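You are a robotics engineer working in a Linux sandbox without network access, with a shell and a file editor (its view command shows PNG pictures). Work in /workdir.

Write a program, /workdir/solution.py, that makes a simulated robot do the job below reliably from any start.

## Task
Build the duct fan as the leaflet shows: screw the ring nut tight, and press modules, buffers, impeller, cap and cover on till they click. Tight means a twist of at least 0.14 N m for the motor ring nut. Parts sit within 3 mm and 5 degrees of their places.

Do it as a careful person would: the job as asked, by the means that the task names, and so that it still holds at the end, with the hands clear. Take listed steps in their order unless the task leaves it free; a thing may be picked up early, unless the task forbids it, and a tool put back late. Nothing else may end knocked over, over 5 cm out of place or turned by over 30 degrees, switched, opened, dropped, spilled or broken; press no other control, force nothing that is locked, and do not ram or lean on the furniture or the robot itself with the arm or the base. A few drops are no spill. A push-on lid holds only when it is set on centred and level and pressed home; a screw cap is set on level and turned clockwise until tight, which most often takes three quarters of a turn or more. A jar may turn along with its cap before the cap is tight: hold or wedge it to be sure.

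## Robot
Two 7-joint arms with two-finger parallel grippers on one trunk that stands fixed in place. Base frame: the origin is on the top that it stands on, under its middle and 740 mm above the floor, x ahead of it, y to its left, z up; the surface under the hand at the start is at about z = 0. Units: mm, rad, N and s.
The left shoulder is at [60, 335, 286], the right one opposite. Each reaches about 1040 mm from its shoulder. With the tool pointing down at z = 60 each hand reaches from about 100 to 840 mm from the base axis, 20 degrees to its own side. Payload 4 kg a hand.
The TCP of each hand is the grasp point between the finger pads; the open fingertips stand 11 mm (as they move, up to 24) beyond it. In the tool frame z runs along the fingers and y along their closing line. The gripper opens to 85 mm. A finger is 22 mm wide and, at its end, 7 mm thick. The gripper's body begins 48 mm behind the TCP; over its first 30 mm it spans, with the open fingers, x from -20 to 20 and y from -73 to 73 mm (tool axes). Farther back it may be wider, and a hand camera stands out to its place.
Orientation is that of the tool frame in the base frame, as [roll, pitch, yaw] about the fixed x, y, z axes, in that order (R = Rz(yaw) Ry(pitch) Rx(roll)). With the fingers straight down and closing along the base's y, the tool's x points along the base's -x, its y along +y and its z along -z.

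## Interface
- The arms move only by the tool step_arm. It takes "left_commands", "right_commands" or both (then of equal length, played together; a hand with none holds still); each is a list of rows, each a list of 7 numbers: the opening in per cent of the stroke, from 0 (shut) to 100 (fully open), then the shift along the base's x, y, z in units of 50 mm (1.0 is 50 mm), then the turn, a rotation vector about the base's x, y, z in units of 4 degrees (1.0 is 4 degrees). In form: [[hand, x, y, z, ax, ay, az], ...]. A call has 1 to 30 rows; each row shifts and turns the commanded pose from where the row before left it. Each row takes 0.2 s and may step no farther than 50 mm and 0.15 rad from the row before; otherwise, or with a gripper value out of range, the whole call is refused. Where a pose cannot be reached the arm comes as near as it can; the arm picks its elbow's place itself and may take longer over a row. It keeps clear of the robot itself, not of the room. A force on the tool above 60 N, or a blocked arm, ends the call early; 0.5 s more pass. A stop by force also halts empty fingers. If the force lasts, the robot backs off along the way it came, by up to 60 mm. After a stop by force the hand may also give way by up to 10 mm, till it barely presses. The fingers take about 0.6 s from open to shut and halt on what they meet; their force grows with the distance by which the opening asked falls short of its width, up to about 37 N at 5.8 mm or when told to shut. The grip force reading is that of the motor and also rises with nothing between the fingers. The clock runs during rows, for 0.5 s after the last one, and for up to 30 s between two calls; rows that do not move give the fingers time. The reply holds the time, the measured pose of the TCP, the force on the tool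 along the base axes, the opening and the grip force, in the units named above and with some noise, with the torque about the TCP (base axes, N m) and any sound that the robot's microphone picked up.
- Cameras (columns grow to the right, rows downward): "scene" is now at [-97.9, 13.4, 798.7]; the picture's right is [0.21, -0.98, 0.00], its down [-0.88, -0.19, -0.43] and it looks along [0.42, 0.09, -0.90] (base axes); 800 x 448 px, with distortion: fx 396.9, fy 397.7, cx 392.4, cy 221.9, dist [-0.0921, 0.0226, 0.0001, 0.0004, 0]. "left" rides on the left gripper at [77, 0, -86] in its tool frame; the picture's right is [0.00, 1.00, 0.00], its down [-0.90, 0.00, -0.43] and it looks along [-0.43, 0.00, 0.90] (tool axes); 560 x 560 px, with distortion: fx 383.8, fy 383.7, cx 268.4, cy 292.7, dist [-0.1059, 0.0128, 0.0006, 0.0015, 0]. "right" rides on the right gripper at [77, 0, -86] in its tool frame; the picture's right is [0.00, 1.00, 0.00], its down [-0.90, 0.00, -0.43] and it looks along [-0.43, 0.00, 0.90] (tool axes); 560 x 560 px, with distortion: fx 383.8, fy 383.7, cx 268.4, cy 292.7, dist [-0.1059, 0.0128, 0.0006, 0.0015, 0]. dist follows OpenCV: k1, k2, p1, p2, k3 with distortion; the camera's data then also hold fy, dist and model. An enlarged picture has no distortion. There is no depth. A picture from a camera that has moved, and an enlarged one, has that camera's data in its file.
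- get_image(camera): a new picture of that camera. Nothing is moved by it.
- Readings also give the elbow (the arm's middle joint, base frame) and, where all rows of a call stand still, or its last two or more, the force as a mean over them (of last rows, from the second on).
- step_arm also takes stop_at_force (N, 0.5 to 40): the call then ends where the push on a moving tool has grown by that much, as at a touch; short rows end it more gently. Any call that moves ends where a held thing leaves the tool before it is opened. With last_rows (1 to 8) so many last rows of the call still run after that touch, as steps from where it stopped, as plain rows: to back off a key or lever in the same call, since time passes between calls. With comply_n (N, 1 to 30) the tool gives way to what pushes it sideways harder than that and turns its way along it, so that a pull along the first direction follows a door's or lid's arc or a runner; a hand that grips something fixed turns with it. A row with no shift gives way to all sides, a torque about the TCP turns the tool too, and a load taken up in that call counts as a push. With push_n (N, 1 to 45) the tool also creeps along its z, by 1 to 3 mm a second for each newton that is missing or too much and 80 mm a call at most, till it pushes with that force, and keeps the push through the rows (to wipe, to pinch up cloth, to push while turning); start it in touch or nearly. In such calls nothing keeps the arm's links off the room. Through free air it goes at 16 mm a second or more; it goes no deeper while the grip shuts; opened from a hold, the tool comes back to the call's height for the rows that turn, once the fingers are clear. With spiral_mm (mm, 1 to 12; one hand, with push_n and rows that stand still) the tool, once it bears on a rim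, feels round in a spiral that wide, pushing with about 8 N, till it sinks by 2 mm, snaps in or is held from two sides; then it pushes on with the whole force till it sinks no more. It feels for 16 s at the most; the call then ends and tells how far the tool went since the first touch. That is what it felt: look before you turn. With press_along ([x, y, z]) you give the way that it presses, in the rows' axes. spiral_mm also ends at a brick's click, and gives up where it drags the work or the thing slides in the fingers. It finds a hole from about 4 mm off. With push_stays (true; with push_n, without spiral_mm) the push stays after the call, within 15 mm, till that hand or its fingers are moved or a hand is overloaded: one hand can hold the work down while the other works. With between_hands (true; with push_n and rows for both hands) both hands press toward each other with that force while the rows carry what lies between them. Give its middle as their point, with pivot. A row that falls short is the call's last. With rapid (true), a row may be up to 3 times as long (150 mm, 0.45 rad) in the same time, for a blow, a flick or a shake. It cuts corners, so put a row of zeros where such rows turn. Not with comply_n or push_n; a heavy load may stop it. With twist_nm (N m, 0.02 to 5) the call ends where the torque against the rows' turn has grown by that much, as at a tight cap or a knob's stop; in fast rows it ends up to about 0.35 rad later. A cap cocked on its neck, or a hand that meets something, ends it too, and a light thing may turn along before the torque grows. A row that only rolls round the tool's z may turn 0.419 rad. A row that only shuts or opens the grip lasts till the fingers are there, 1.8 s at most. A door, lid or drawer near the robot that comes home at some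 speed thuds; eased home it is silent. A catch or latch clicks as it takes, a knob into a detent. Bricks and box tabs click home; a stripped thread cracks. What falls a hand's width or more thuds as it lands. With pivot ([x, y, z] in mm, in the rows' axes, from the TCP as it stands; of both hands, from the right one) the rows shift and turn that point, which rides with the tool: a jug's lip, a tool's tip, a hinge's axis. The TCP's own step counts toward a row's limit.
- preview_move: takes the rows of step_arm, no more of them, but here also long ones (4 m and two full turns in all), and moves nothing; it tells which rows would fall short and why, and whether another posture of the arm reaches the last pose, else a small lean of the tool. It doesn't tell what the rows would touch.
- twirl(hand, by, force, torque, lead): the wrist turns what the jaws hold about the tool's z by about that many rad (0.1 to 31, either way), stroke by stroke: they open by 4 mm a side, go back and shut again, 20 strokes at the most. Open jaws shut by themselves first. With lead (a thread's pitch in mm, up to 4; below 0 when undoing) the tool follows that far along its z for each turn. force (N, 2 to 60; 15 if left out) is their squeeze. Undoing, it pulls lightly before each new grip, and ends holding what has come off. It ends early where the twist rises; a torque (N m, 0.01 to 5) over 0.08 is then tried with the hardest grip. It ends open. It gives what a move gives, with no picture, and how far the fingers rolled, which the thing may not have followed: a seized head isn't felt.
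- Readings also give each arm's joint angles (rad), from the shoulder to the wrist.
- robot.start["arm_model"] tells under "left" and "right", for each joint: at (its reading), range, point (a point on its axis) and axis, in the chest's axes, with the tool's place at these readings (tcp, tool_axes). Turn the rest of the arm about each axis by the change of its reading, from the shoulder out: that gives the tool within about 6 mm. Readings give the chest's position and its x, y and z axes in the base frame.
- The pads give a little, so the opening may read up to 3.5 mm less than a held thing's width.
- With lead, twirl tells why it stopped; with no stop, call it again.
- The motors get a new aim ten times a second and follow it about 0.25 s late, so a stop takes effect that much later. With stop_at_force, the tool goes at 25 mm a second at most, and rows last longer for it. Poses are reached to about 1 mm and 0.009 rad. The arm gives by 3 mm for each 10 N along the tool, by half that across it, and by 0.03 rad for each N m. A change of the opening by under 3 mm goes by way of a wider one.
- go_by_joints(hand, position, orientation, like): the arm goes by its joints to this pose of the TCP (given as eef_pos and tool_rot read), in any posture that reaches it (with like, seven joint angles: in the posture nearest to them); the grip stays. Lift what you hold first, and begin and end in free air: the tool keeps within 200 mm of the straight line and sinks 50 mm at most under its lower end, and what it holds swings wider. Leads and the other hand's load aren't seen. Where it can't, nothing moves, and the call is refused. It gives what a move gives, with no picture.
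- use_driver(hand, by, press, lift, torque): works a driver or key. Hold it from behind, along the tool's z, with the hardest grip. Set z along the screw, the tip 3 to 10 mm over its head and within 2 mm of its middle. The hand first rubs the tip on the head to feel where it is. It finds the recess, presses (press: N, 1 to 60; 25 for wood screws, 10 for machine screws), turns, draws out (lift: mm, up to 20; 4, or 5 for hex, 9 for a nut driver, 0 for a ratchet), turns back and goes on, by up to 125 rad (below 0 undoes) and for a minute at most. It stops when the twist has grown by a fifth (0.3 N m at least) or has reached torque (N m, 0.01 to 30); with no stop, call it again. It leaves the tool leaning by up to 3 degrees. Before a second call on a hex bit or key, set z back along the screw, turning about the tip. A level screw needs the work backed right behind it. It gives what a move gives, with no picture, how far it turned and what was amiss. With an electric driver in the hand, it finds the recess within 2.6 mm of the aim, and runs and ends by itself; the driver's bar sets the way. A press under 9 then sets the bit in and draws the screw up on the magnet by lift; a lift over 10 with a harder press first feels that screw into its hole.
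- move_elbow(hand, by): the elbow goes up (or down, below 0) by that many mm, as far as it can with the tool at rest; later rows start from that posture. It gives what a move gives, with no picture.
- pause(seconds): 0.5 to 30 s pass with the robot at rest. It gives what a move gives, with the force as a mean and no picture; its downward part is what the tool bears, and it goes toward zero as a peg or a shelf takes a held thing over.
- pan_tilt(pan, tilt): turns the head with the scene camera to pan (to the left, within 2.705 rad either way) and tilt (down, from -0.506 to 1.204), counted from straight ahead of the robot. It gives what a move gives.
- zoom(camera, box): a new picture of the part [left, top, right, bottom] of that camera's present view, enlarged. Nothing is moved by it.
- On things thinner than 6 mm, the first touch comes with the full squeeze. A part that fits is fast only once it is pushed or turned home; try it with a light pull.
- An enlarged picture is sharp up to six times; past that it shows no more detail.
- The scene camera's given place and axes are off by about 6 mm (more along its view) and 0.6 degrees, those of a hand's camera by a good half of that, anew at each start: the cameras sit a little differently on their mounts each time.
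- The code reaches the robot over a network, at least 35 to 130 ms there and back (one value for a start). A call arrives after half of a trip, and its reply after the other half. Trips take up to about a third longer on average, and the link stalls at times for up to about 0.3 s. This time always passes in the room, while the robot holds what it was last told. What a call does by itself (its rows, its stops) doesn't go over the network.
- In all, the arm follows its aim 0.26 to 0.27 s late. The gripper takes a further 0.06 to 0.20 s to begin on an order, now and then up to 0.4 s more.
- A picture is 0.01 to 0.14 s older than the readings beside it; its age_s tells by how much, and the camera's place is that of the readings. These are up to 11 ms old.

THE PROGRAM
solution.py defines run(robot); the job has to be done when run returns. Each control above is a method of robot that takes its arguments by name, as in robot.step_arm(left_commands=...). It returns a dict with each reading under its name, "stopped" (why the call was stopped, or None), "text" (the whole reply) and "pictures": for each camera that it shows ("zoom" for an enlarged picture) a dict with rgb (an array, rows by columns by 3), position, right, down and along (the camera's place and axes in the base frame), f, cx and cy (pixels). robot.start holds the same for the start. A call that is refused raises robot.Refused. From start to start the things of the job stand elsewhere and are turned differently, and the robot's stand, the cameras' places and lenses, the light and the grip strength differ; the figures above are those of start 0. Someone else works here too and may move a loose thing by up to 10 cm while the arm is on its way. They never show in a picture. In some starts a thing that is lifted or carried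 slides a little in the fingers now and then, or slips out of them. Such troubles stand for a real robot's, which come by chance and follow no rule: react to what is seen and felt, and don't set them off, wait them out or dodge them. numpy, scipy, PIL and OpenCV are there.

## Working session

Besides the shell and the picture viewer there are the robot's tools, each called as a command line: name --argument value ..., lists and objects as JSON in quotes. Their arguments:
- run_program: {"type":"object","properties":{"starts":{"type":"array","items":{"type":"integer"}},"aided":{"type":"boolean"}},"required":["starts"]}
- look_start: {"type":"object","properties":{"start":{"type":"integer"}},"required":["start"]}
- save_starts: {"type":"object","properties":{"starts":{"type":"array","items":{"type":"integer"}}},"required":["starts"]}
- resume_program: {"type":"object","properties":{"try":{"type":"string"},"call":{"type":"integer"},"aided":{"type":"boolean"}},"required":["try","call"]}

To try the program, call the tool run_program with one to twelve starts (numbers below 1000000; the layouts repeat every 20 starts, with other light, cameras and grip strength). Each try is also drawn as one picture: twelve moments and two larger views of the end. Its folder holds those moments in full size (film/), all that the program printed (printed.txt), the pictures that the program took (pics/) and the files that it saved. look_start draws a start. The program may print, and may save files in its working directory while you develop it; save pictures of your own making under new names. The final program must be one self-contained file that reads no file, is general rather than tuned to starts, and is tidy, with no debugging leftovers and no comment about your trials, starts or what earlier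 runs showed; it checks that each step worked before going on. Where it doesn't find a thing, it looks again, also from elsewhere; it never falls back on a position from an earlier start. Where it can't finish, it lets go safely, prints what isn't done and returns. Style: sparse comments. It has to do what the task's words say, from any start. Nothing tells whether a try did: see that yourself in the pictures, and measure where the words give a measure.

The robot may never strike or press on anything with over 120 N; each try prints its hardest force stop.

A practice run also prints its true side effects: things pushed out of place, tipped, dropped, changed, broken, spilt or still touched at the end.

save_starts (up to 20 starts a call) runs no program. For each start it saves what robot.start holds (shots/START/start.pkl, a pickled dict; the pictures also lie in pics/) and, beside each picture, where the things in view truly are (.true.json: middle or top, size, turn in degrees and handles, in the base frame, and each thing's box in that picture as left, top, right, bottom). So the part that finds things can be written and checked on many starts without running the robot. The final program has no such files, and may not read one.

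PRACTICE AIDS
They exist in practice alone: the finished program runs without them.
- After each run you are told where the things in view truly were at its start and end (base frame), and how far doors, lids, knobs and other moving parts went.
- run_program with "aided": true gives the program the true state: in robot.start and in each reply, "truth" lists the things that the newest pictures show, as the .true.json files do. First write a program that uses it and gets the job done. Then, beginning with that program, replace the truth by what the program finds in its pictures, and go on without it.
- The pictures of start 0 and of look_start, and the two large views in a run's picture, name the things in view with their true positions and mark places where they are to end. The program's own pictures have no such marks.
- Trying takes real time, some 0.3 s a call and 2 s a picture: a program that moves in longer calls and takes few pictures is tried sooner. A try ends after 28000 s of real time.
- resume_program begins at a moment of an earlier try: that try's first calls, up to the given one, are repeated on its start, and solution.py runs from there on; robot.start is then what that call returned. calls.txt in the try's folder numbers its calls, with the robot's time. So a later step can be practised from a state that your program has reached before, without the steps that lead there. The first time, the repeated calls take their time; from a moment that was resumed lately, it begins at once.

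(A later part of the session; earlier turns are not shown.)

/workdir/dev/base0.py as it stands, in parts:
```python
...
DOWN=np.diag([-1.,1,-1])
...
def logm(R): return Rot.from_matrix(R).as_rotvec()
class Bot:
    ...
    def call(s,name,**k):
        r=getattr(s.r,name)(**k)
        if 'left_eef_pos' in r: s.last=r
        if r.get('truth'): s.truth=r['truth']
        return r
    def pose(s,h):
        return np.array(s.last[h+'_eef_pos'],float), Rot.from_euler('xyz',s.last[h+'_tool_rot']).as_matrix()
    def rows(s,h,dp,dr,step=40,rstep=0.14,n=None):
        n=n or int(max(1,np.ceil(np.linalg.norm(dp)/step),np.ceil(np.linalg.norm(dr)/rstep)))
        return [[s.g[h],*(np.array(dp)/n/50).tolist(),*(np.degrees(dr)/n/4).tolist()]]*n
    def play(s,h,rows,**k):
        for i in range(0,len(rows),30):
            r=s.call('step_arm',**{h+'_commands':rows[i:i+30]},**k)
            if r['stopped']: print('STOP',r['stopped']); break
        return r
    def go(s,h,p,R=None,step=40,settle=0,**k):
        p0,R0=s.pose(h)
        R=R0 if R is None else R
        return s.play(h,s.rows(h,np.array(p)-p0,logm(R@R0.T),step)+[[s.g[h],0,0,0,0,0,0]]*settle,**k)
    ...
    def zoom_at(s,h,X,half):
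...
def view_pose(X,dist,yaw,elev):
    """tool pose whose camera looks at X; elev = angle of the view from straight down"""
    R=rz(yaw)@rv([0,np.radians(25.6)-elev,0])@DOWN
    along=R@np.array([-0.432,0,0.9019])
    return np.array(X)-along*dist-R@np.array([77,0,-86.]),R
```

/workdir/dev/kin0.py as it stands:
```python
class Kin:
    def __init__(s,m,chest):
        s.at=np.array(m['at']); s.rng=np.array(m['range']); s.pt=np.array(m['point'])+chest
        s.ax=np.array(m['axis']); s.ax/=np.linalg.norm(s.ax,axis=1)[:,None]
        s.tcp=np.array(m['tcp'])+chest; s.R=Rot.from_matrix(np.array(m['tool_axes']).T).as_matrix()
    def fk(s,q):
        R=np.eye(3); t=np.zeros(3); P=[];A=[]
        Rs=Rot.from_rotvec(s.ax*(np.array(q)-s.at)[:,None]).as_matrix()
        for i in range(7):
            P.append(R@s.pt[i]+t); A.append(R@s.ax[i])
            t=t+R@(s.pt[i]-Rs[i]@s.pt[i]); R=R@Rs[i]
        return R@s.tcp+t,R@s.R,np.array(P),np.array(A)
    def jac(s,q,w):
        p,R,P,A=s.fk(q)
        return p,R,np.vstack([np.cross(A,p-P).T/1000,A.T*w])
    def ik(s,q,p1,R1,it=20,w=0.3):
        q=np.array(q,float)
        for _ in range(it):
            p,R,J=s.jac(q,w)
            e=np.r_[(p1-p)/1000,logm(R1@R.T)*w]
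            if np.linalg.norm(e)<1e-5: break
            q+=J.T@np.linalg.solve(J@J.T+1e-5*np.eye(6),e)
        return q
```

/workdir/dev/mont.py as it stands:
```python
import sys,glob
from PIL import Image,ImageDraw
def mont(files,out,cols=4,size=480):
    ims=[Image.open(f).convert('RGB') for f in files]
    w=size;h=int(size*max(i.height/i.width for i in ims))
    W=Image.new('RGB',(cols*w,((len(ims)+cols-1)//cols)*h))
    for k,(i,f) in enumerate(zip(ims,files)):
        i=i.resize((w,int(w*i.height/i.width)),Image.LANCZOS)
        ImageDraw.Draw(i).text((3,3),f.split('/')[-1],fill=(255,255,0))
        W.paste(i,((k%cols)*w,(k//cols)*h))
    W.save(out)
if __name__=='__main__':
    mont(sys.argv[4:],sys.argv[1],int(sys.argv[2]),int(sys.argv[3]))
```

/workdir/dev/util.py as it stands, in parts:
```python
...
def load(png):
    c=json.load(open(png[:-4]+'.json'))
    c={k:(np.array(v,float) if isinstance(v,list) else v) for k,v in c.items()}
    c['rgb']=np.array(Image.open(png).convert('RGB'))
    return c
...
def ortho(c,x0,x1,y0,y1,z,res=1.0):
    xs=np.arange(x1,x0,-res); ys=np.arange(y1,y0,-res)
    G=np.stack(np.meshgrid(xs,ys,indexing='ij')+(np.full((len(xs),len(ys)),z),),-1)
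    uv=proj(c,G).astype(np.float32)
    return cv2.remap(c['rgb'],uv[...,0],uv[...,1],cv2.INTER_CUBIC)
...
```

run_program --starts '[16]'

```text
start 16: the program ran to its end; ended at 49 s after 46 calls; force stops 0; side effects: none; picture: runs/005_start16/film.png
truly, at the start (base frame, mm): fan motor middle [506.0, -47.0, 49.0], turned -134.0 degrees; air guide ring middle [505.0, 278.0, 28.0], turned -87.0 degrees; motor ring nut middle [490.0, -340.0, 16.0], turned 49.0 degrees; timer module middle [328.0, -169.0, 21.0], turned 125.0 degrees; humidity module middle [566.0, -360.0, 17.0], turned -124.0 degrees; terminal block middle [482.0, -421.0, 21.0], turned 84.0 degrees; rubber buffer middle [241.0, -249.0, 17.0], turned 136.0 degrees; rubber buffer middle [250.0, -411.0, 17.0], turned 17.0 degrees; rubber buffer middle [374.0, -365.0, 17.0], turned 6.0 degrees; rubber buffer middle [427.0, -405.0, 17.0], turned 35.0 degrees; fan impeller middle [465.0, -198.0, 21.0], turned -115.0 degrees; shaft cap middle [303.0, 186.0, 17.0], turned 19.0 degrees; fan grille cover middle [326.0, 434.0, 45.0], turned 165.0 degrees; fan housing middle [325.0, 25.0, 44.0], turned -90.0 degrees; duct fan work board middle [375.0, 25.0, 34.0], turned -90.0 degrees; duct fan leaflet middle [670.0, 25.0, 133.0], turned -90.0 degrees
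truly, at the end (base frame, mm): fan motor middle [506.0, -47.0, 49.0], turned -134.0 degrees; air guide ring middle [505.0, 278.0, 28.0], turned -87.0 degrees; motor ring nut middle [490.0, -340.0, 16.0], turned 49.0 degrees; timer module middle [328.0, -169.0, 21.0], turned 125.0 degrees; humidity module middle [566.0, -360.0, 17.0], turned -124.0 degrees; terminal block middle [482.0, -421.0, 21.0], turned 84.0 degrees; rubber buffer middle [241.0, -249.0, 17.0], turned 136.0 degrees; rubber buffer middle [250.0, -411.0, 17.0], turned 17.0 degrees; rubber buffer middle [374.0, -365.0, 17.0], turned 6.0 degrees; rubber buffer middle [427.0, -405.0, 17.0], turned 35.0 degrees; fan impeller middle [465.0, -198.0, 21.0], turned -115.0 degrees; shaft cap middle [303.0, 186.0, 17.0], turned 19.0 degrees; fan grille cover middle [326.0, 434.0, 45.0], turned 165.0 degrees; fan housing middle [325.0, 25.0, 44.0], turned -90.0 degrees; duct fan work board middle [375.0, 25.0, 34.0], turned -90.0 degrees
, 705.1] None
go 27.0 [351.3, -299.9, 149.8] [0.044, 0.211, -0.061, 2.218, 0.016, 0.714, 3.026] [148.6, -331.3, 698.7] None
go 28.0 [349.8, -298.9, 200.2] [0.035, 0.106, -0.072, 2.133, 0.007, 0.901, 3.033] [101.9, -333.3, 703.3] None
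[ 0.05  0.11 -0.05  2.13  0.01  0.9   3.04]
gbj 28.8 [350.2, -299.7, 200.0] [0.033, 0.108, -0.07, 2.131, 0.007, 0.902, 3.035] [103.0, -334.7, 702.9] None
time_s: 28.8
left_eef_pos: [380.4, 329.9, 379.8]
left_tool_rot: [3.142, 0.0, 3.141]
left_force: [-1.1, 0.0, -0.4]
left_ft_torque: [0.02, 0.01, -0.01]
left_opening: 85.2
left_grip_force: 0.0
left_joint angles: [-1.136, 0.529, -1.81, 1.583, 0.517, 1.679, 2.492]
left_elbow: [137.7, 523.8, 651.1]
right_eef_pos: [350.2, -299.7, 200.0]
right_tool_rot: [3.14, 0.0, 3.141]
right_force: [-0.2, -0.4, 0.1]
right_ft_torque: [0.0, 0.0, 0.0]
right_opening: 85.3
right_grip_force: 0.1
right_joint angles: [0.033, 0.108, -0.07, 2.131, 0.007, 0.902, 3.035]
right_elbow: [103.0, -334.7, 702.9]
chest position: [0.0, 0.2, 285.8]
chest axes: [[1.0, 0.0, 0.0], [0.0, 1.0, 0.0], [0.0, 0.0, 1.0]]
head pan, tilt: [0.028, 1.108]
hold 31.4 [350.2, -299.6, 200.0] [0.033, 0.108, -0.07, 2.131, 0.007, 0.902, 3.035] [103.0, -334.7, 702.9] None
go 32.4 [348.2, -301.0, 149.8] [0.031, 0.206, -0.073, 2.227, 0.019, 0.709, 3.025] [146.5, -332.1, 700.1] None
go 33.4 [350.5, -300.0, 201.2] [0.019, 0.106, -0.082, 2.129, 0.009, 0.902, 3.033] [102.9, -334.9, 702.5] None
go 34.2 [330.0, -299.4, 200.3] [0.03, 0.065, -0.091, 2.18, 0.016, 0.897, 3.012] [84.6, -335.4, 707.7] None
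go 35.2 [331.2, -247.9, 199.3] [0.134, 0.099, -0.168, 2.147, 0.019, 0.902, 2.827] [102.6, -331.3, 704.2] None
go 36.5 [328.6, -150.4, 197.7] [0.342, 0.195, -0.281, 2.042, 0.063, 0.916, 2.485] [138.5, -307.5, 698.1] None
go 37.9 [330.8, -302.6, 202.9] [-0.017, 0.058, -0.11, 2.178, -0.002, 0.902, 3.051] [82.0, -335.4, 705.5] None
right hand would fall short: row 1 (row 1: joint 4 at its end (1 is at the shoulder); short by 66.0 mm and 0.0 rad; no clear posture reaches the last pose from here; it does with the tool turned by [-0.524, 0.0, 0.0] rad about the base axes)
dict_keys(['stopped', 'text', 'right hand would fall short', 'pictures'])
right hand would fall short: row 1 (row 1: joint 6, 7 at its end (1 is at the shoulder); short by 2.0 mm and 1.082 rad; another posture of the arm reaches the last pose)
80 39.2 68.2 0.0
60 40.2 50.9 0.1
40 41.3 34.6 0.0
20 42.4 17.1 0.1
10 43.6 8.2 0.0
5 45.1 5.0 0.0
0 46.2 0.0 16.2
30 47.3 25.9 0.0
100 48.8 85.2 0.0
```

```bash
cd /workdir; head -60 runs/005_start16/printed.txt | cut -c1-200; cat dev/base0.py dev/kin0.py > dev/b.py; python3 - <<'EOF'
import sys; sys.path.insert(0,'/workdir/dev')
from b import *
np.set_printoptions(precision=3)
L=pickle.load(open('runs/005_start16/log.pkl','rb'))
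st=L[0][1]
K=Kin(st['arm_model']['right'],np.array(st['chest position']))
for (t0,a),(t1,b) in zip(L[:-1],L[1:]):
    q=np.array(a['right_joint angles']); p0,R0,_,_=K.fk(q); q1=np.array(b['right_joint angles']); p1,R1,P,_=K.fk(q1)
    out=[]
    for w in (0.3,):
        qq=q.copy()
        for s in np.linspace(0,1,20)[1:]:
            qq=K.ik(qq,p0+s*(p1-p0),R1,w=w)
        out.append(qq-q1)
    print(t1,p1-b['right_eef_pos'],P[3]-b['right_elbow'],*out)
EOF
python3 dev/mont.py pics/m1.png 3 560 $(ls runs/005_start16/pics/*right.png | tail -n 9)
```

```text
start 0.0 [319.7, -198.4, 390.4] [0.677, -0.061, 0.194, 1.651, 0.014, 1.552, 2.658] [44.3, -349.1, 709.6] None
l 4.7 [319.7, -198.4, 390.4] [0.677, -0.061, 0.194, 1.651, 0.014, 1.552, 2.658] [44.3, -349.1, 709.6] None
go 6.5 [398.9, -198.3, 249.0] [0.569, 0.195, 0.239, 1.841, -0.049, 1.114, 2.829] [134.7, -292.9, 699.1] None
go 7.8 [450.6, -199.9, 150.7] [0.449, 0.429, 0.18, 1.869, -0.103, 0.85, 2.925] [219.4, -260.8, 670.0] None
go 8.8 [399.4, -201.9, 150.4] [0.442, 0.335, 0.11, 2.025, -0.054, 0.778, 2.841] [188.4, -274.4, 683.3] None
go 9.8 [350.8, -200.2, 149.7] [0.494, 0.26, 0.091, 2.145, -0.028, 0.742, 2.754] [157.1, -281.6, 690.3] None
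go 10.7 [300.9, -198.5, 150.0] [0.545, 0.169, 0.058, 2.274, -0.017, 0.695, 2.667] [126.5, -297.7, 700.7] None
go 12.1 [297.5, -100.2, 149.4] [0.78, 0.281, 0.019, 2.115, -0.009, 0.745, 2.388] [144.2, -254.7, 690.1] None
go 13.4 [301.5, -0.8, 151.3] [0.915, 0.424, -0.026, 1.873, 0.012, 0.845, 2.196] [170.7, -195.2, 667.6] None
go 14.6 [326.4, 23.1, 249.4] [0.916, 0.372, -0.002, 1.585, -0.003, 1.19, 2.224] [158.0, -211.1, 676.8] None
go 16.0 [400.1, -98.3, 199.4] [0.639, 0.358, 0.059, 1.787, -0.024, 0.998, 2.571] [182.8, -244.3, 680.7] None
go 18.1 [447.6, -300.4, 204.2] [0.045, 0.305, -0.03, 1.85, 0.005, 0.986, 3.065] [186.8, -331.3, 689.3] None
go 19.0 [399.1, -299.6, 197.1] [0.047, 0.215, -0.044, 2.005, 0.009, 0.918, 3.047] [148.4, -332.2, 698.3] None
go 20.0 [352.0, -301.0, 199.4] [0.049, 0.112, -0.058, 2.128, 0.017, 0.901, 3.025] [107.3, -333.8, 705.1] None
hold 22.6 [352.0, -301.0, 199.4] [0.049, 0.113, -0.058, 2.126, 0.016, 0.902, 3.026] [107.3, -333.8, 705.1] None
elb 23.5 [351.9, -301.0, 199.4] [0.049, 0.113, -0.058, 2.126, 0.016, 0.902, 3.026] [107.3, -333.8, 705.1] None
time_s: 23.5
left_eef_pos: [380.4, 329.8, 379.8]
left_tool_rot: [3.142, 0.0, 3.141]
left_force: [0.7, -1.0, 0.2]
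left_ft_torque: [-0.02, 0.0, 0.02]
left_opening: 85.2
left_grip_force: 0.0
left_joint angles: [-1.136, 0.529, -1.81, 1.583, 0.515, 1.679, 2.492]
left_elbow: [137.7, 523.8, 651.1]
right_eef_pos: [351.9, -301.0, 199.4]
right_tool_rot: [-3.134, 0.0, -3.142]
right_force: [-0.1, 0.4, -0.3]
right_ft_torque: [0.02, 0.05, 0.02]
right_opening: 85.3
right_grip_force: 0.0
right_joint angles: [0.049, 0.113, -0.058, 2.126, 0.016, 0.902, 3.026]
right_elbow: [107.3, -333.8, 705.1]
right hand out of reach, approached as far as the arm can: row 1
chest position: [0.0, 0.2, 285.8]
chest axes: [[1.0, 0.0, 0.0], [0.0, 1.0, 0.0], [0.0, 0.0, 1.0]]
head pan, tilt: [0.028, 1.108]
hold 26.1 [351.9, -301.0, 199.4] [0.049, 0.113, -0.058, 2.126, 0.016, 0.902, 3.026] [107.3, -333.8, 705.1] None
go 27.0 [351.3, -299.9, 149.8] [0.044, 0.211, -0.061, 2.218, 0.016, 0.714, 3.026] [148.6, -331.3, 698.7] None
go 28.0 [349.8, -298.9, 200.2] [0.035, 0.106, -0.072, 2.133, 0.007, 0.901, 3.033] [101.9, -333.3, 703.3] None
[ 0.05  0.11 -0.05  2.13  0.01  0.9   3.04]
gbj 28.8 [350.2, -299.7, 200.0] [0.033, 0.108, -0.07, 2.131, 0.007, 0.902, 3.035] [103.0, -334.7, 702.9] None
time_s: 28.8
left_eef_pos: [380.4, 329.9, 379.8]
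left_tool_rot: [3.142, 0.0, 3.141]
left_force: [-1.1, 0.0, -0.4]
left_ft_torque: [0.02, 0.01, -0.01]
left_opening: 85.2
left_grip_force: 0.0
left_joint angles: [-1.136, 0.529, -1.81, 1.583, 0.517, 1.679, 2.492]
left_elbow: [137.7, 523.8, 651.1]
right_eef_pos: [350.2, -299.7, 200.0]
right_tool_rot: [3.14, 0.0, 3.141]
right_force: [-0.2, -0.4, 0.1]
right_ft_torque: [0.0, 0.0, 0.0]
right_opening: 85.3
right_grip_force: 0.1
right_joint angles: [0.033, 0.108, -0.07, 2.131, 0.007, 0.902, 3.035]
right_elbow: [103.0, -334.7, 702.9]
chest position: [0.0, 0.2, 285.8]
l [-0.233  0.258 -0.361] [ 0.114 -0.245 -3.685] [0. 0. 0. 0. 0. 0. 0.]
go [-0.491  0.462  0.146] [-1.747  3.193 -0.749] [ 0.019  0.     0.023  0.001 -0.005  0.     0.006]
go [-0.083  0.593  0.32 ] [ 1.626  2.535 -1.992] [ 0.036  0.002  0.05   0.001 -0.027  0.002  0.027]
go [-0.076  0.144  0.252] [-0.415 -0.795 -0.303] [ 0.054  0.001  0.069  0.002 -0.032  0.002  0.034]
go [0.564 0.096 0.348] [ 1.217 -1.36   2.028] [ 0.011 -0.     0.013  0.    -0.005  0.     0.005]
go [0.231 0.502 0.303] [-2.861  0.21  -0.135] [ 0.009 -0.     0.01   0.    -0.003  0.     0.003]
go [-0.166  0.229  0.157] [ 2.627  3.265 -0.016] [-0.019  0.001 -0.024 -0.001  0.01  -0.    -0.011]
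go [-0.547  0.003 -0.06 ] [-0.965 -0.754  1.829] [ 0.019 -0.001  0.026  0.001 -0.014 -0.     0.014]
go [ 0.67  -0.087  0.488] [-0.598 -0.629  1.045] [-0.014  0.001 -0.02  -0.001  0.008 -0.    -0.007]
go [0.23  0.253 0.158] [-0.938 -1.637 -0.891] [-0.002  0.    -0.003 -0.     0.001 -0.    -0.001]
go [-0.288 -0.067  0.226] [-0.482  1.827 -2.041] [ 0.153 -0.003  0.196  0.006 -0.07   0.002  0.073]
go [0.308 0.377 0.415] [ 1.277  1.252 -1.305] [ 0.006 -0.     0.007  0.    -0.002 -0.     0.002]
go [-0.333  0.192  0.154] [-0.412  0.928 -1.072] [ 0.007 -0.     0.008  0.    -0.001 -0.     0.001]
hold [0.249 0.497 0.353] [ 0.006  0.948 -1.119] [-0.  0. -0. -0.  0.  0. -0.]
elb [0.349 0.497 0.353] [ 0.006  0.948 -1.119] [0. 0. 0. 0. 0. 0. 0.]
hold [0.349 0.497 0.353] [ 0.006  0.948 -1.119] [0. 0. 0. 0. 0. 0. 0.]
go [-0.305  0.214  0.337] [-0.678  0.    -1.328] [ 0.005 -0.     0.005  0.    -0.002 -0.     0.002]
go [-0.568  0.365 -0.091] [ 2.343 -0.326  1.01 ] [ 0.007 -0.     0.007  0.    -0.001 -0.     0.001]
gbj [-0.297  0.055  0.015] [2.084 1.015 1.319] [-0.  0. -0. -0.  0.  0. -0.]
hold [-0.297 -0.045  0.015] [2.084 1.015 1.319] [0. 0. 0. 0. 0. 0. 0.]
go [0.061 0.403 0.019] [-0.738 -0.414 -2.278] [ 0.005 -0.     0.006  0.    -0.002 -0.     0.002]
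go [ 0.545 -0.521 -0.064] [1.212 0.561 1.817] [ 0.007 -0.     0.008  0.    -0.001 -0.     0.001]
go [-0.018  0.379 -0.217] [ 2.318  1.023 -1.928] [ 0. -0.  0.  0. -0. -0.  0.]
go [-0.298  0.496 -0.199] [-1.696  1.517  0.469] [ 0.003 -0.     0.004  0.    -0.001 -0.     0.001]
go [-0.245  0.384 -0.057] [-1.433 -0.822  0.894] [ 0.009 -0.001  0.01   0.    -0.003 -0.     0.003]
go [-0.649  0.377 -0.381] [ 1.611 -0.197  0.456] [ 0.015 -0.001  0.016  0.    -0.001  0.     0.002]
```

View /workdir/pics/m1.png

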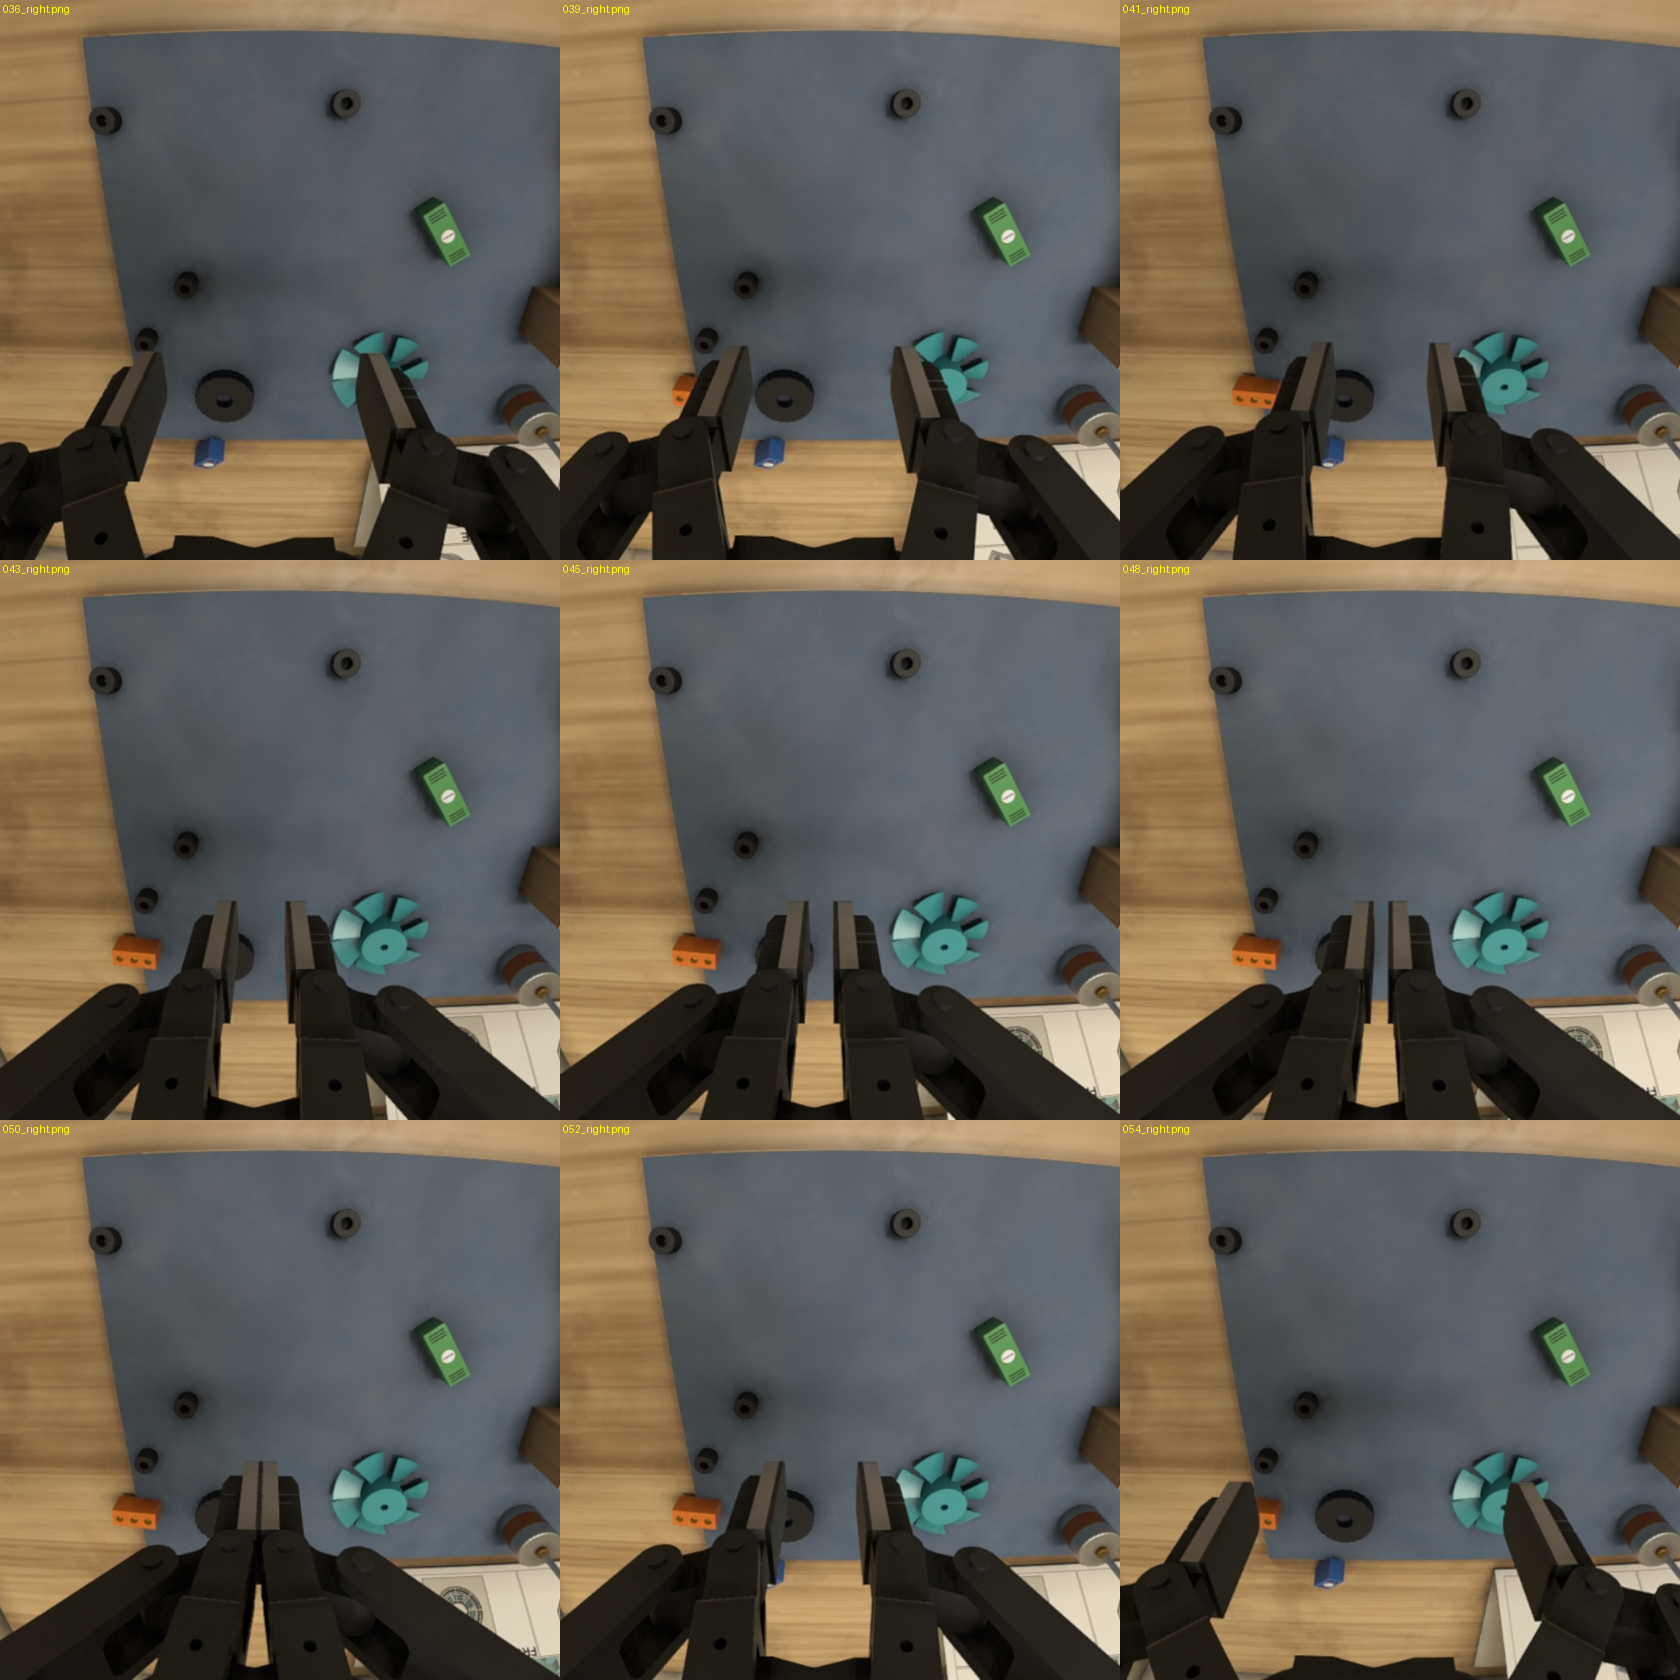

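```bash
cd /workdir; cat > dev/e3.py <<'EOF'
def run(robot):
    b=Bot(robot)
    h='right'
    b.go('left',[380,330,380])
    def g(p,R=DOWN):
        r=b.call('go_by_joints',hand=h,position=list(map(float,p)),orientation=Rot.from_matrix(R).as_euler('xyz').tolist()); return r
    def show(tag,cmd):
        p,R=b.pose(h); print(tag,b.last['time_s'],'err',p-cmd,logm(R@DOWN.T)*1000)
    cmd=np.array([330.,-100,200]); g(cmd); show('gbj',cmd)
    for d in ([0.3,0,0],[0.3,0,0],[0.3,0,0],[0,0.3,0],[0,0.3,0],[0,0.3,0],[0,-1,0],[0,-1,0],[-1,0,0],[-1,0,0],[0,0,-1],[0,0,-1],[0,0,-10],[0,0,-10],[0,0,20]):
        b.play(h,b.rows(h,d,[0,0,0])); cmd+=d; show(str(d),cmd)
    for d in ([0,100,0],[0,0,-50],[100,-100,50],[-100,0,0],[0,100,0],[0,0,-50],[0,0,50]):
        n=8; s=np.linspace(0,1,n+1); s=np.diff(1-(1-s)**3 if 0 else s**3*(10-15*s+6*s*s))
        b.play(h,[[100,*(np.array(d)*k/50).tolist(),0,0,0] for k in s]); cmd+=d; show('smooth'+str(d),cmd)
        b.call('pause',seconds=1); show('  pause',cmd)
    for p in ([330,25,200],[400,-200,100],[330,25,150]):
        cmd=np.array(p,float); g(cmd); show('gbj',cmd)
    H=np.array([325,25,68.])
    for yaw,el,d in((0,0.0,240),(0,0.7,240),(1.3,0.05,240),(1.3,0.7,240),(-1.3,0.6,240),(2.6,0.4,240)):
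        p,R=view_pose(H,d,yaw,el)
        try: r=g(p,R)
        except robot.Refused as e: print('refused',e); continue
        print(r['right_joint angles'],r['right_elbow'],r['stopped'])
        b.zoom_at(h,H,110)
        for dx,dy in((45,45),(-45,45),(45,-45),(-45,-45)):
            b.zoom_at(h,H+[dx,dy,0],55)
EOF
cat dev/base0.py dev/kin0.py dev/e3.py > solution.py
```

```text
(no output)
```

run_program --starts '[16]' --aided true

```text
start 16: the program ran to its end; ended at 88 s after 70 calls; force stops 0; side effects: none; picture: runs/006_start16/film.png
truly, at the start (base frame, mm): fan motor middle [506.0, -47.0, 49.0], turned -134.0 degrees; air guide ring middle [505.0, 278.0, 28.0], turned -87.0 degrees; motor ring nut middle [490.0, -340.0, 16.0], turned 49.0 degrees; timer module middle [328.0, -169.0, 21.0], turned 125.0 degrees; humidity module middle [566.0, -360.0, 17.0], turned -124.0 degrees; terminal block middle [482.0, -421.0, 21.0], turned 84.0 degrees; rubber buffer middle [241.0, -249.0, 17.0], turned 136.0 degrees; rubber buffer middle [250.0, -411.0, 17.0], turned 17.0 degrees; rubber buffer middle [374.0, -365.0, 17.0], turned 6.0 degrees; rubber buffer middle [427.0, -405.0, 17.0], turned 35.0 degrees; fan impeller middle [465.0, -198.0, 21.0], turned -115.0 degrees; shaft cap middle [303.0, 186.0, 17.0], turned 19.0 degrees; fan grille cover middle [326.0, 434.0, 45.0], turned 165.0 degrees; fan housing middle [325.0, 25.0, 44.0], turned -90.0 degrees; duct fan work board middle [375.0, 25.0, 34.0], turned -90.0 degrees; duct fan leaflet middle [670.0, 25.0, 133.0], turned -90.0 degrees
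truly, at the end (base frame, mm): fan motor middle [506.0, -47.0, 49.0], turned -134.0 degrees; air guide ring middle [505.0, 278.0, 28.0], turned -87.0 degrees; motor ring nut middle [490.0, -340.0, 16.0], turned 49.0 degrees; timer module middle [328.0, -169.0, 21.0], turned 125.0 degrees; humidity module middle [566.0, -360.0, 17.0], turned -124.0 degrees; terminal block middle [482.0, -421.0, 21.0], turned 84.0 degrees; rubber buffer middle [241.0, -249.0, 17.0], turned 136.0 degrees; rubber buffer middle [250.0, -411.0, 17.0], turned 17.0 degrees; rubber buffer middle [374.0, -365.0, 17.0], turned 6.0 degrees; rubber buffer middle [427.0, -405.0, 17.0], turned 35.0 degrees; fan impeller middle [465.0, -198.0, 21.0], turned -115.0 degrees; shaft cap middle [303.0, 186.0, 17.0], turned 19.0 degrees; fan grille cover middle [326.0, 434.0, 45.0], turned 165.0 degrees; fan housing middle [325.0, 25.0, 44.0], turned -90.0 degrees; duct fan work board middle [375.0, 25.0, 34.0], turned -90.0 degrees; duct fan leaflet middle [670.0, 25.0, 133.0], turned -90.0 degrees
gbj 6.6 err [ 0.4  0.2 -0.5] [-1.59 -0.    0.41]
[0.3, 0, 0] 7.4 err [ 0.1  0.  -0.2] [-1.59 -0.    0.41]
[0.3, 0, 0] 8.2 err [-0.1  0.  -0.2] [-1.59 -0.    0.41]
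[0.3, 0, 0] 9.0 err [-0.4  0.  -0.2] [-1.59 -0.    0.41]
[0, 0.3, 0] 9.8 err [-0.5 -0.3 -0.2] [-1.59 -0.    0.41]
[0, 0.3, 0] 10.6 err [-0.6  0.5 -0.3] [-1.59 -0.    0.41]
[0, 0.3, 0] 11.3 err [-0.6  0.1 -0.4] [-1.59 -0.    0.41]
[0, -1, 0] 12.1 err [-0.5 -0.5  0.7] [-1.59 -0.    0.41]
[0, -1, 0] 12.9 err [-0.4 -0.4  0.7] [-1.59 -0.    0.41]
[-1, 0, 0] 13.7 err [-0.5 -0.4  0.7] [-1.59 -0.    0.41]
[-1, 0, 0] 14.5 err [-0.4 -0.4  0.6] [-1.59 -0.    0.41]
[0, 0, -1] 15.2 err [-0.5 -0.2  0.8] [-1.59 -0.    0.41]
[0, 0, -1] 16.0 err [-0.7 -0.4  0.6] [-1.59 -0.    0.41]
[0, 0, -10] 17.0 err [-0.6 -0.2 -0.5] [-1.59 -0.    0.41]
[0, 0, -10] 17.8 err [-0.3 -1.2 -0.8] [-1.59 -0.    1.59]
[0, 0, 20] 18.6 err [-0.1 -0.8  1.3] [ 0.59 -2.    0.41]
smooth[0, 100, 0] 20.8 err [ 0.5  0.1 -0.1] [-1.59 -0.    0.41]
  pause 22.3 err [0.6 0.1 0.1] [-1.59 -0.    0.41]
smooth[0, 0, -50] 24.5 err [-0.4  0.  -0.6] [-1.59 -0.    0.41]
  pause 26.1 err [-0.4  0.  -0.5] [-1.59 -0.    0.41]
smooth[100, -100, 50] 28.2 err [ 0.4  0.1 -0.5] [-1.59 -0.    0.41]
  pause 29.8 err [ 0.3  0.3 -0.5] [-1.59 -0.    0.41]
smooth[-100, 0, 0] 32.0 err [ 0.7 -1.5 -0.7] [-1.59 -2.    1.59]
  pause 33.5 err [ 0.7 -1.4 -0.8] [-1.59 -0.    0.41]
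smooth[0, 100, 0] 35.7 err [-0.2  0.  -0.3] [-1.59 -0.    1.59]
  pause 37.3 err [-0.1 -0.2 -0.1] [-1.59 -0.    0.41]
smooth[0, 0, -50] 39.5 err [-0.7  0.2 -0.3] [-1.59 -0.    0.41]
  pause 41.0 err [-0.7  0.3 -0.1] [-1.59 -0.    0.41]
smooth[0, 0, 50] 43.2 err [-0.4  0.5  0. ] [-1.59 -0.    0.41]
  pause 44.8 err [-0.4  0.5 -0.1] [-1.59 -0.    0.41]
gbj 45.8 err [ 0.1 -0.1  0.2] [-3.59 -0.    0.41]
gbj 48.2 err [ 0.  -0.3 -0.4] [-0.58  3.   -6.59]
gbj 50.6 err [ 0.3  0.4 -0.6] [-1.59  2.   -0.59]
[0.443, 0.761, -0.469, 1.278, -0.01, 1.471, 2.3] [323.6, -213.2, 592.3] None
[1.155, 0.323, -0.079, 1.927, 0.354, 0.838, 1.684] [119.4, -210.9, 687.2] None
[1.457, 0.89, 0.97, 1.203, -0.447, 1.682, -2.414] [102.3, -3.7, 545.9] None
[1.089, 0.208, 0.38, 2.11, -0.36, 0.654, -2.302] [104.9, -254.7, 697.4] None
[0.686, 0.665, -0.665, 1.456, 0.487, 1.309, 0.405] [265.6, -170.9, 619.5] None
[1.307, 0.461, 0.572, 1.693, -0.227, 1.056, -1.216] [117.8, -147.9, 660.3] None
```

```bash
cd /workdir; cat runs/006_start16/printed.txt | head -70; ls runs/006_start16/pics/*zoom.png | wc -l;  python3 dev/mont.py pics/m1.png 5 390 $(ls runs/006_start16/pics/*zoom.png | head -20)
```

```text
gbj 6.6 err [ 0.4  0.2 -0.5] [-1.59 -0.    0.41]
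[0.3, 0, 0] 7.4 err [ 0.1  0.  -0.2] [-1.59 -0.    0.41]
[0.3, 0, 0] 8.2 err [-0.1  0.  -0.2] [-1.59 -0.    0.41]
[0.3, 0, 0] 9.0 err [-0.4  0.  -0.2] [-1.59 -0.    0.41]
[0, 0.3, 0] 9.8 err [-0.5 -0.3 -0.2] [-1.59 -0.    0.41]
[0, 0.3, 0] 10.6 err [-0.6  0.5 -0.3] [-1.59 -0.    0.41]
[0, 0.3, 0] 11.3 err [-0.6  0.1 -0.4] [-1.59 -0.    0.41]
[0, -1, 0] 12.1 err [-0.5 -0.5  0.7] [-1.59 -0.    0.41]
[0, -1, 0] 12.9 err [-0.4 -0.4  0.7] [-1.59 -0.    0.41]
[-1, 0, 0] 13.7 err [-0.5 -0.4  0.7] [-1.59 -0.    0.41]
[-1, 0, 0] 14.5 err [-0.4 -0.4  0.6] [-1.59 -0.    0.41]
[0, 0, -1] 15.2 err [-0.5 -0.2  0.8] [-1.59 -0.    0.41]
[0, 0, -1] 16.0 err [-0.7 -0.4  0.6] [-1.59 -0.    0.41]
[0, 0, -10] 17.0 err [-0.6 -0.2 -0.5] [-1.59 -0.    0.41]
[0, 0, -10] 17.8 err [-0.3 -1.2 -0.8] [-1.59 -0.    1.59]
[0, 0, 20] 18.6 err [-0.1 -0.8  1.3] [ 0.59 -2.    0.41]
smooth[0, 100, 0] 20.8 err [ 0.5  0.1 -0.1] [-1.59 -0.    0.41]
  pause 22.3 err [0.6 0.1 0.1] [-1.59 -0.    0.41]
smooth[0, 0, -50] 24.5 err [-0.4  0.  -0.6] [-1.59 -0.    0.41]
  pause 26.1 err [-0.4  0.  -0.5] [-1.59 -0.    0.41]
smooth[100, -100, 50] 28.2 err [ 0.4  0.1 -0.5] [-1.59 -0.    0.41]
  pause 29.8 err [ 0.3  0.3 -0.5] [-1.59 -0.    0.41]
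smooth[-100, 0, 0] 32.0 err [ 0.7 -1.5 -0.7] [-1.59 -2.    1.59]
  pause 33.5 err [ 0.7 -1.4 -0.8] [-1.59 -0.    0.41]
smooth[0, 100, 0] 35.7 err [-0.2  0.  -0.3] [-1.59 -0.    1.59]
  pause 37.3 err [-0.1 -0.2 -0.1] [-1.59 -0.    0.41]
smooth[0, 0, -50] 39.5 err [-0.7  0.2 -0.3] [-1.59 -0.    0.41]
  pause 41.0 err [-0.7  0.3 -0.1] [-1.59 -0.    0.41]
smooth[0, 0, 50] 43.2 err [-0.4  0.5  0. ] [-1.59 -0.    0.41]
  pause 44.8 err [-0.4  0.5 -0.1] [-1.59 -0.    0.41]
gbj 45.8 err [ 0.1 -0.1  0.2] [-3.59 -0.    0.41]
gbj 48.2 err [ 0.  -0.3 -0.4] [-0.58  3.   -6.59]
gbj 50.6 err [ 0.3  0.4 -0.6] [-1.59  2.   -0.59]
[0.443, 0.761, -0.469, 1.278, -0.01, 1.471, 2.3] [323.6, -213.2, 592.3] None
[1.155, 0.323, -0.079, 1.927, 0.354, 0.838, 1.684] [119.4, -210.9, 687.2] None
[1.457, 0.89, 0.97, 1.203, -0.447, 1.682, -2.414] [102.3, -3.7, 545.9] None
[1.089, 0.208, 0.38, 2.11, -0.36, 0.654, -2.302] [104.9, -254.7, 697.4] None
[0.686, 0.665, -0.665, 1.456, 0.487, 1.309, 0.405] [265.6, -170.9, 619.5] None
[1.307, 0.461, 0.572, 1.693, -0.227, 1.056, -1.216] [117.8, -147.9, 660.3] None
30
```

View /workdir/pics/m1.png

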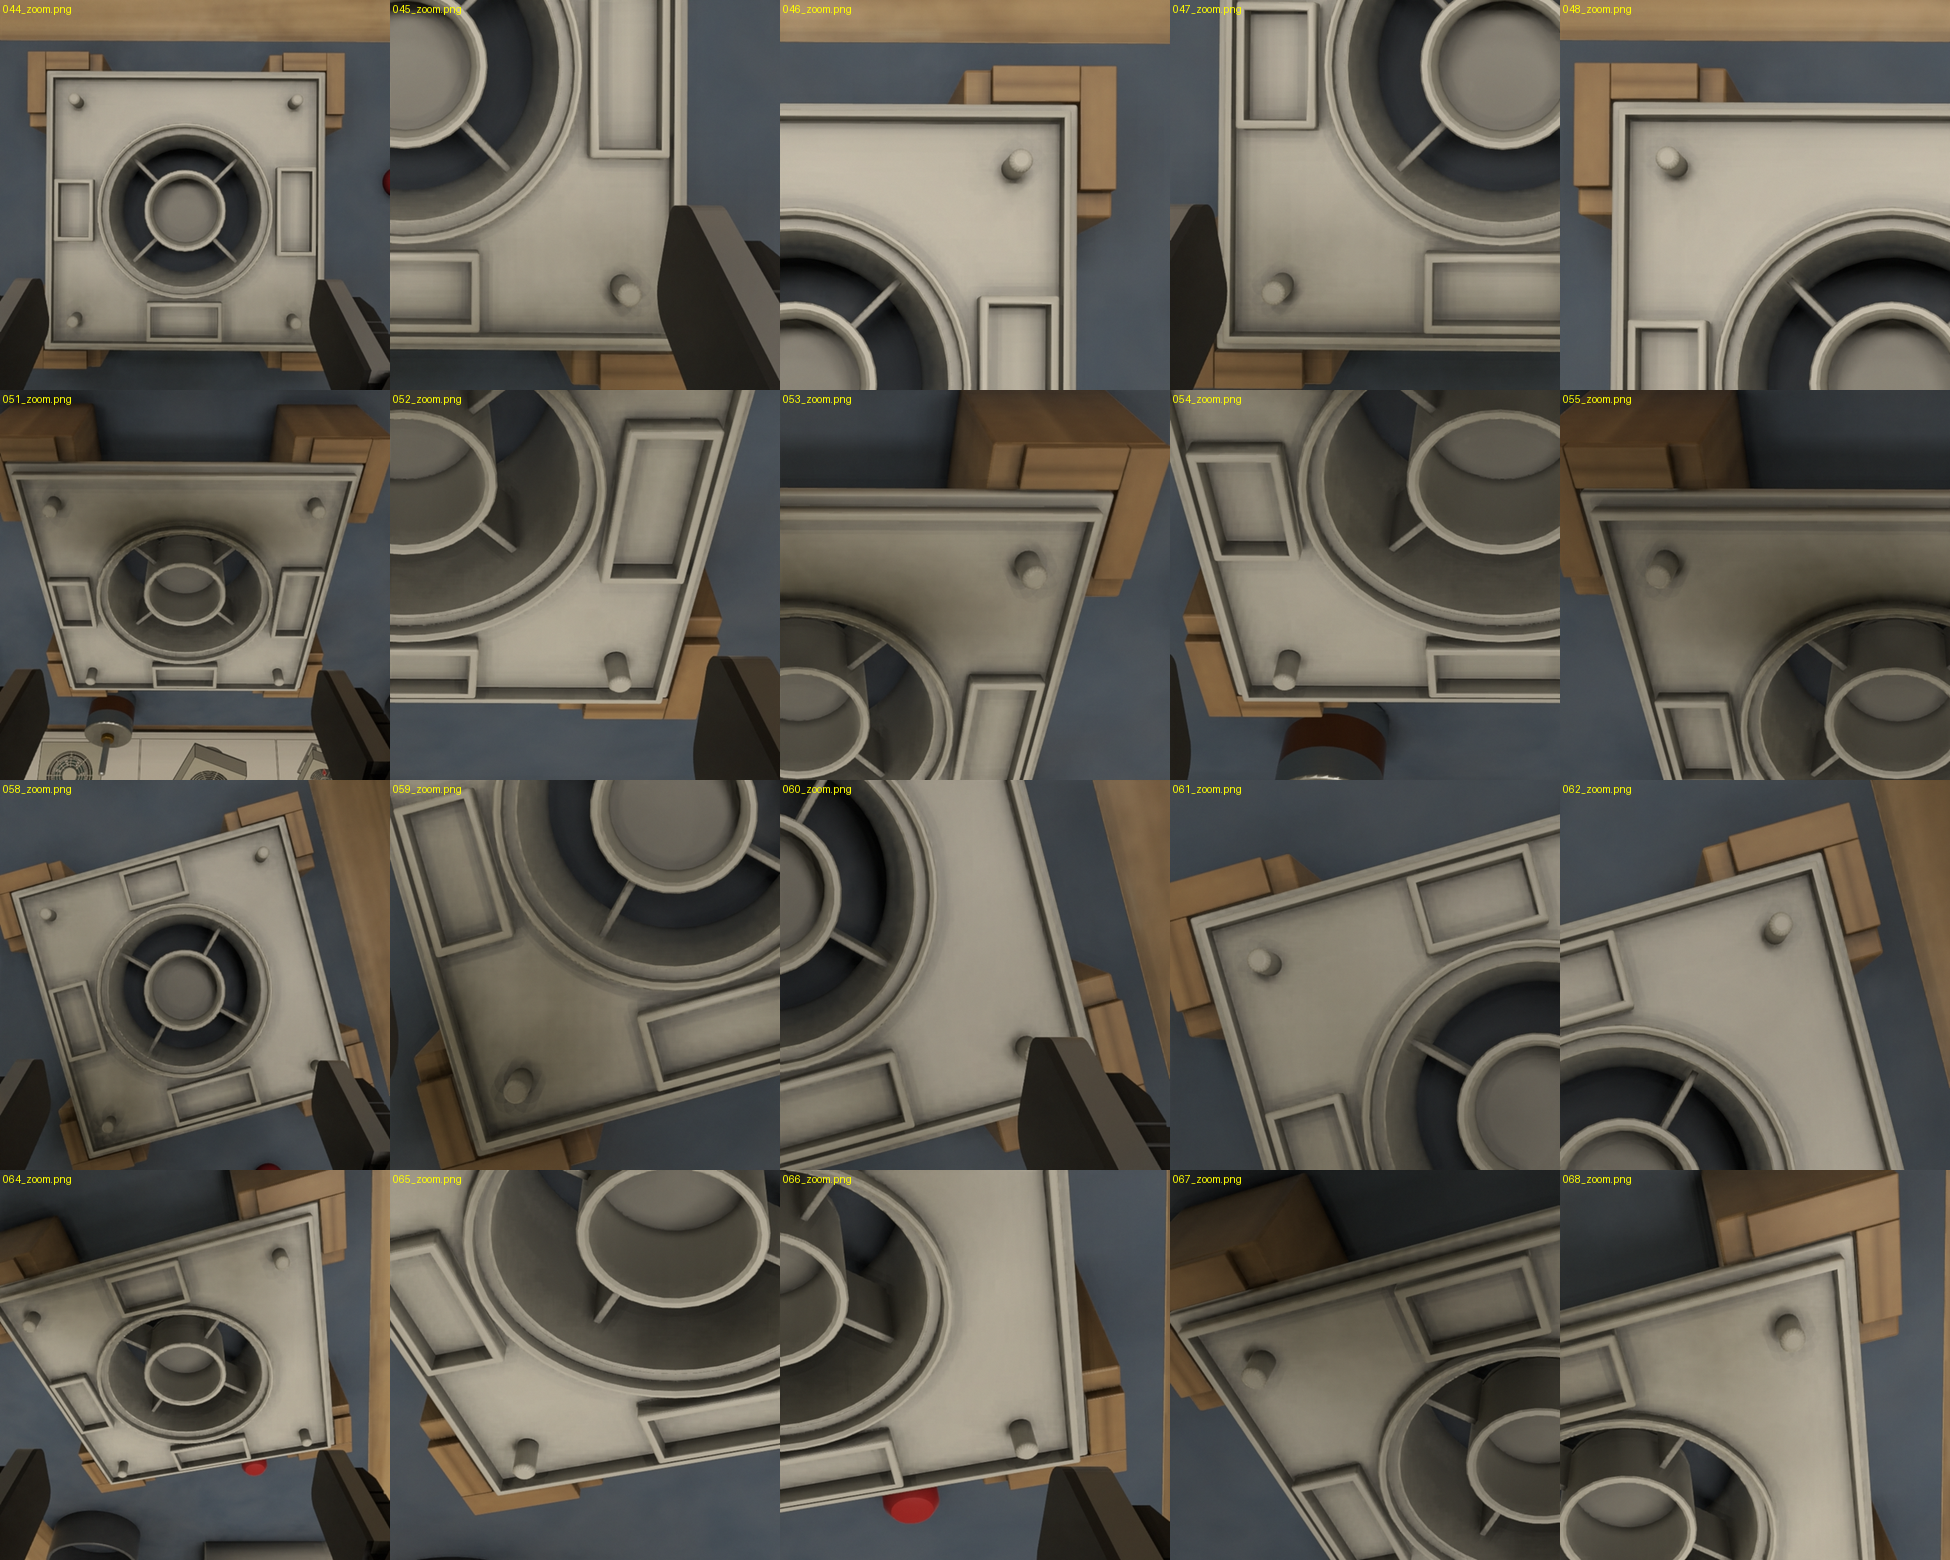

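```bash
cd /workdir; python3 - <<'EOF'
import sys,glob; sys.path.insert(0,'/workdir/dev')
from util import *
F=sorted(glob.glob('runs/006_start16/pics/*zoom.png'))
ims=[]
for i in (0,5,10,15,20,25):
    acc=None
    for k in range(5):
        c=load(F[i+k])
        o=ortho(c,325-105,325+105,25-105,25+105,71,0.33)
        if acc is None: acc=o
        else:
            m=cv2.erode((o.sum(2)>0).astype(np.uint8),np.ones((7,7)))>0; acc[m]=o[m]
    for g in range(-100,101,20):
        r=int((105-g)/0.33); cv2.line(acc,(r,0),(r,8),(255,255,0)); cv2.line(acc,(0,r),(8,r),(255,255,0))
    cv2.drawMarker(acc,(318,318),(255,0,0))
    ims.append(acc)
Image.fromarray(np.vstack([np.hstack(ims[:3]),np.hstack(ims[3:])])).save('/workdir/pics/m1.png')
EOF
```

```text
(no output)
```

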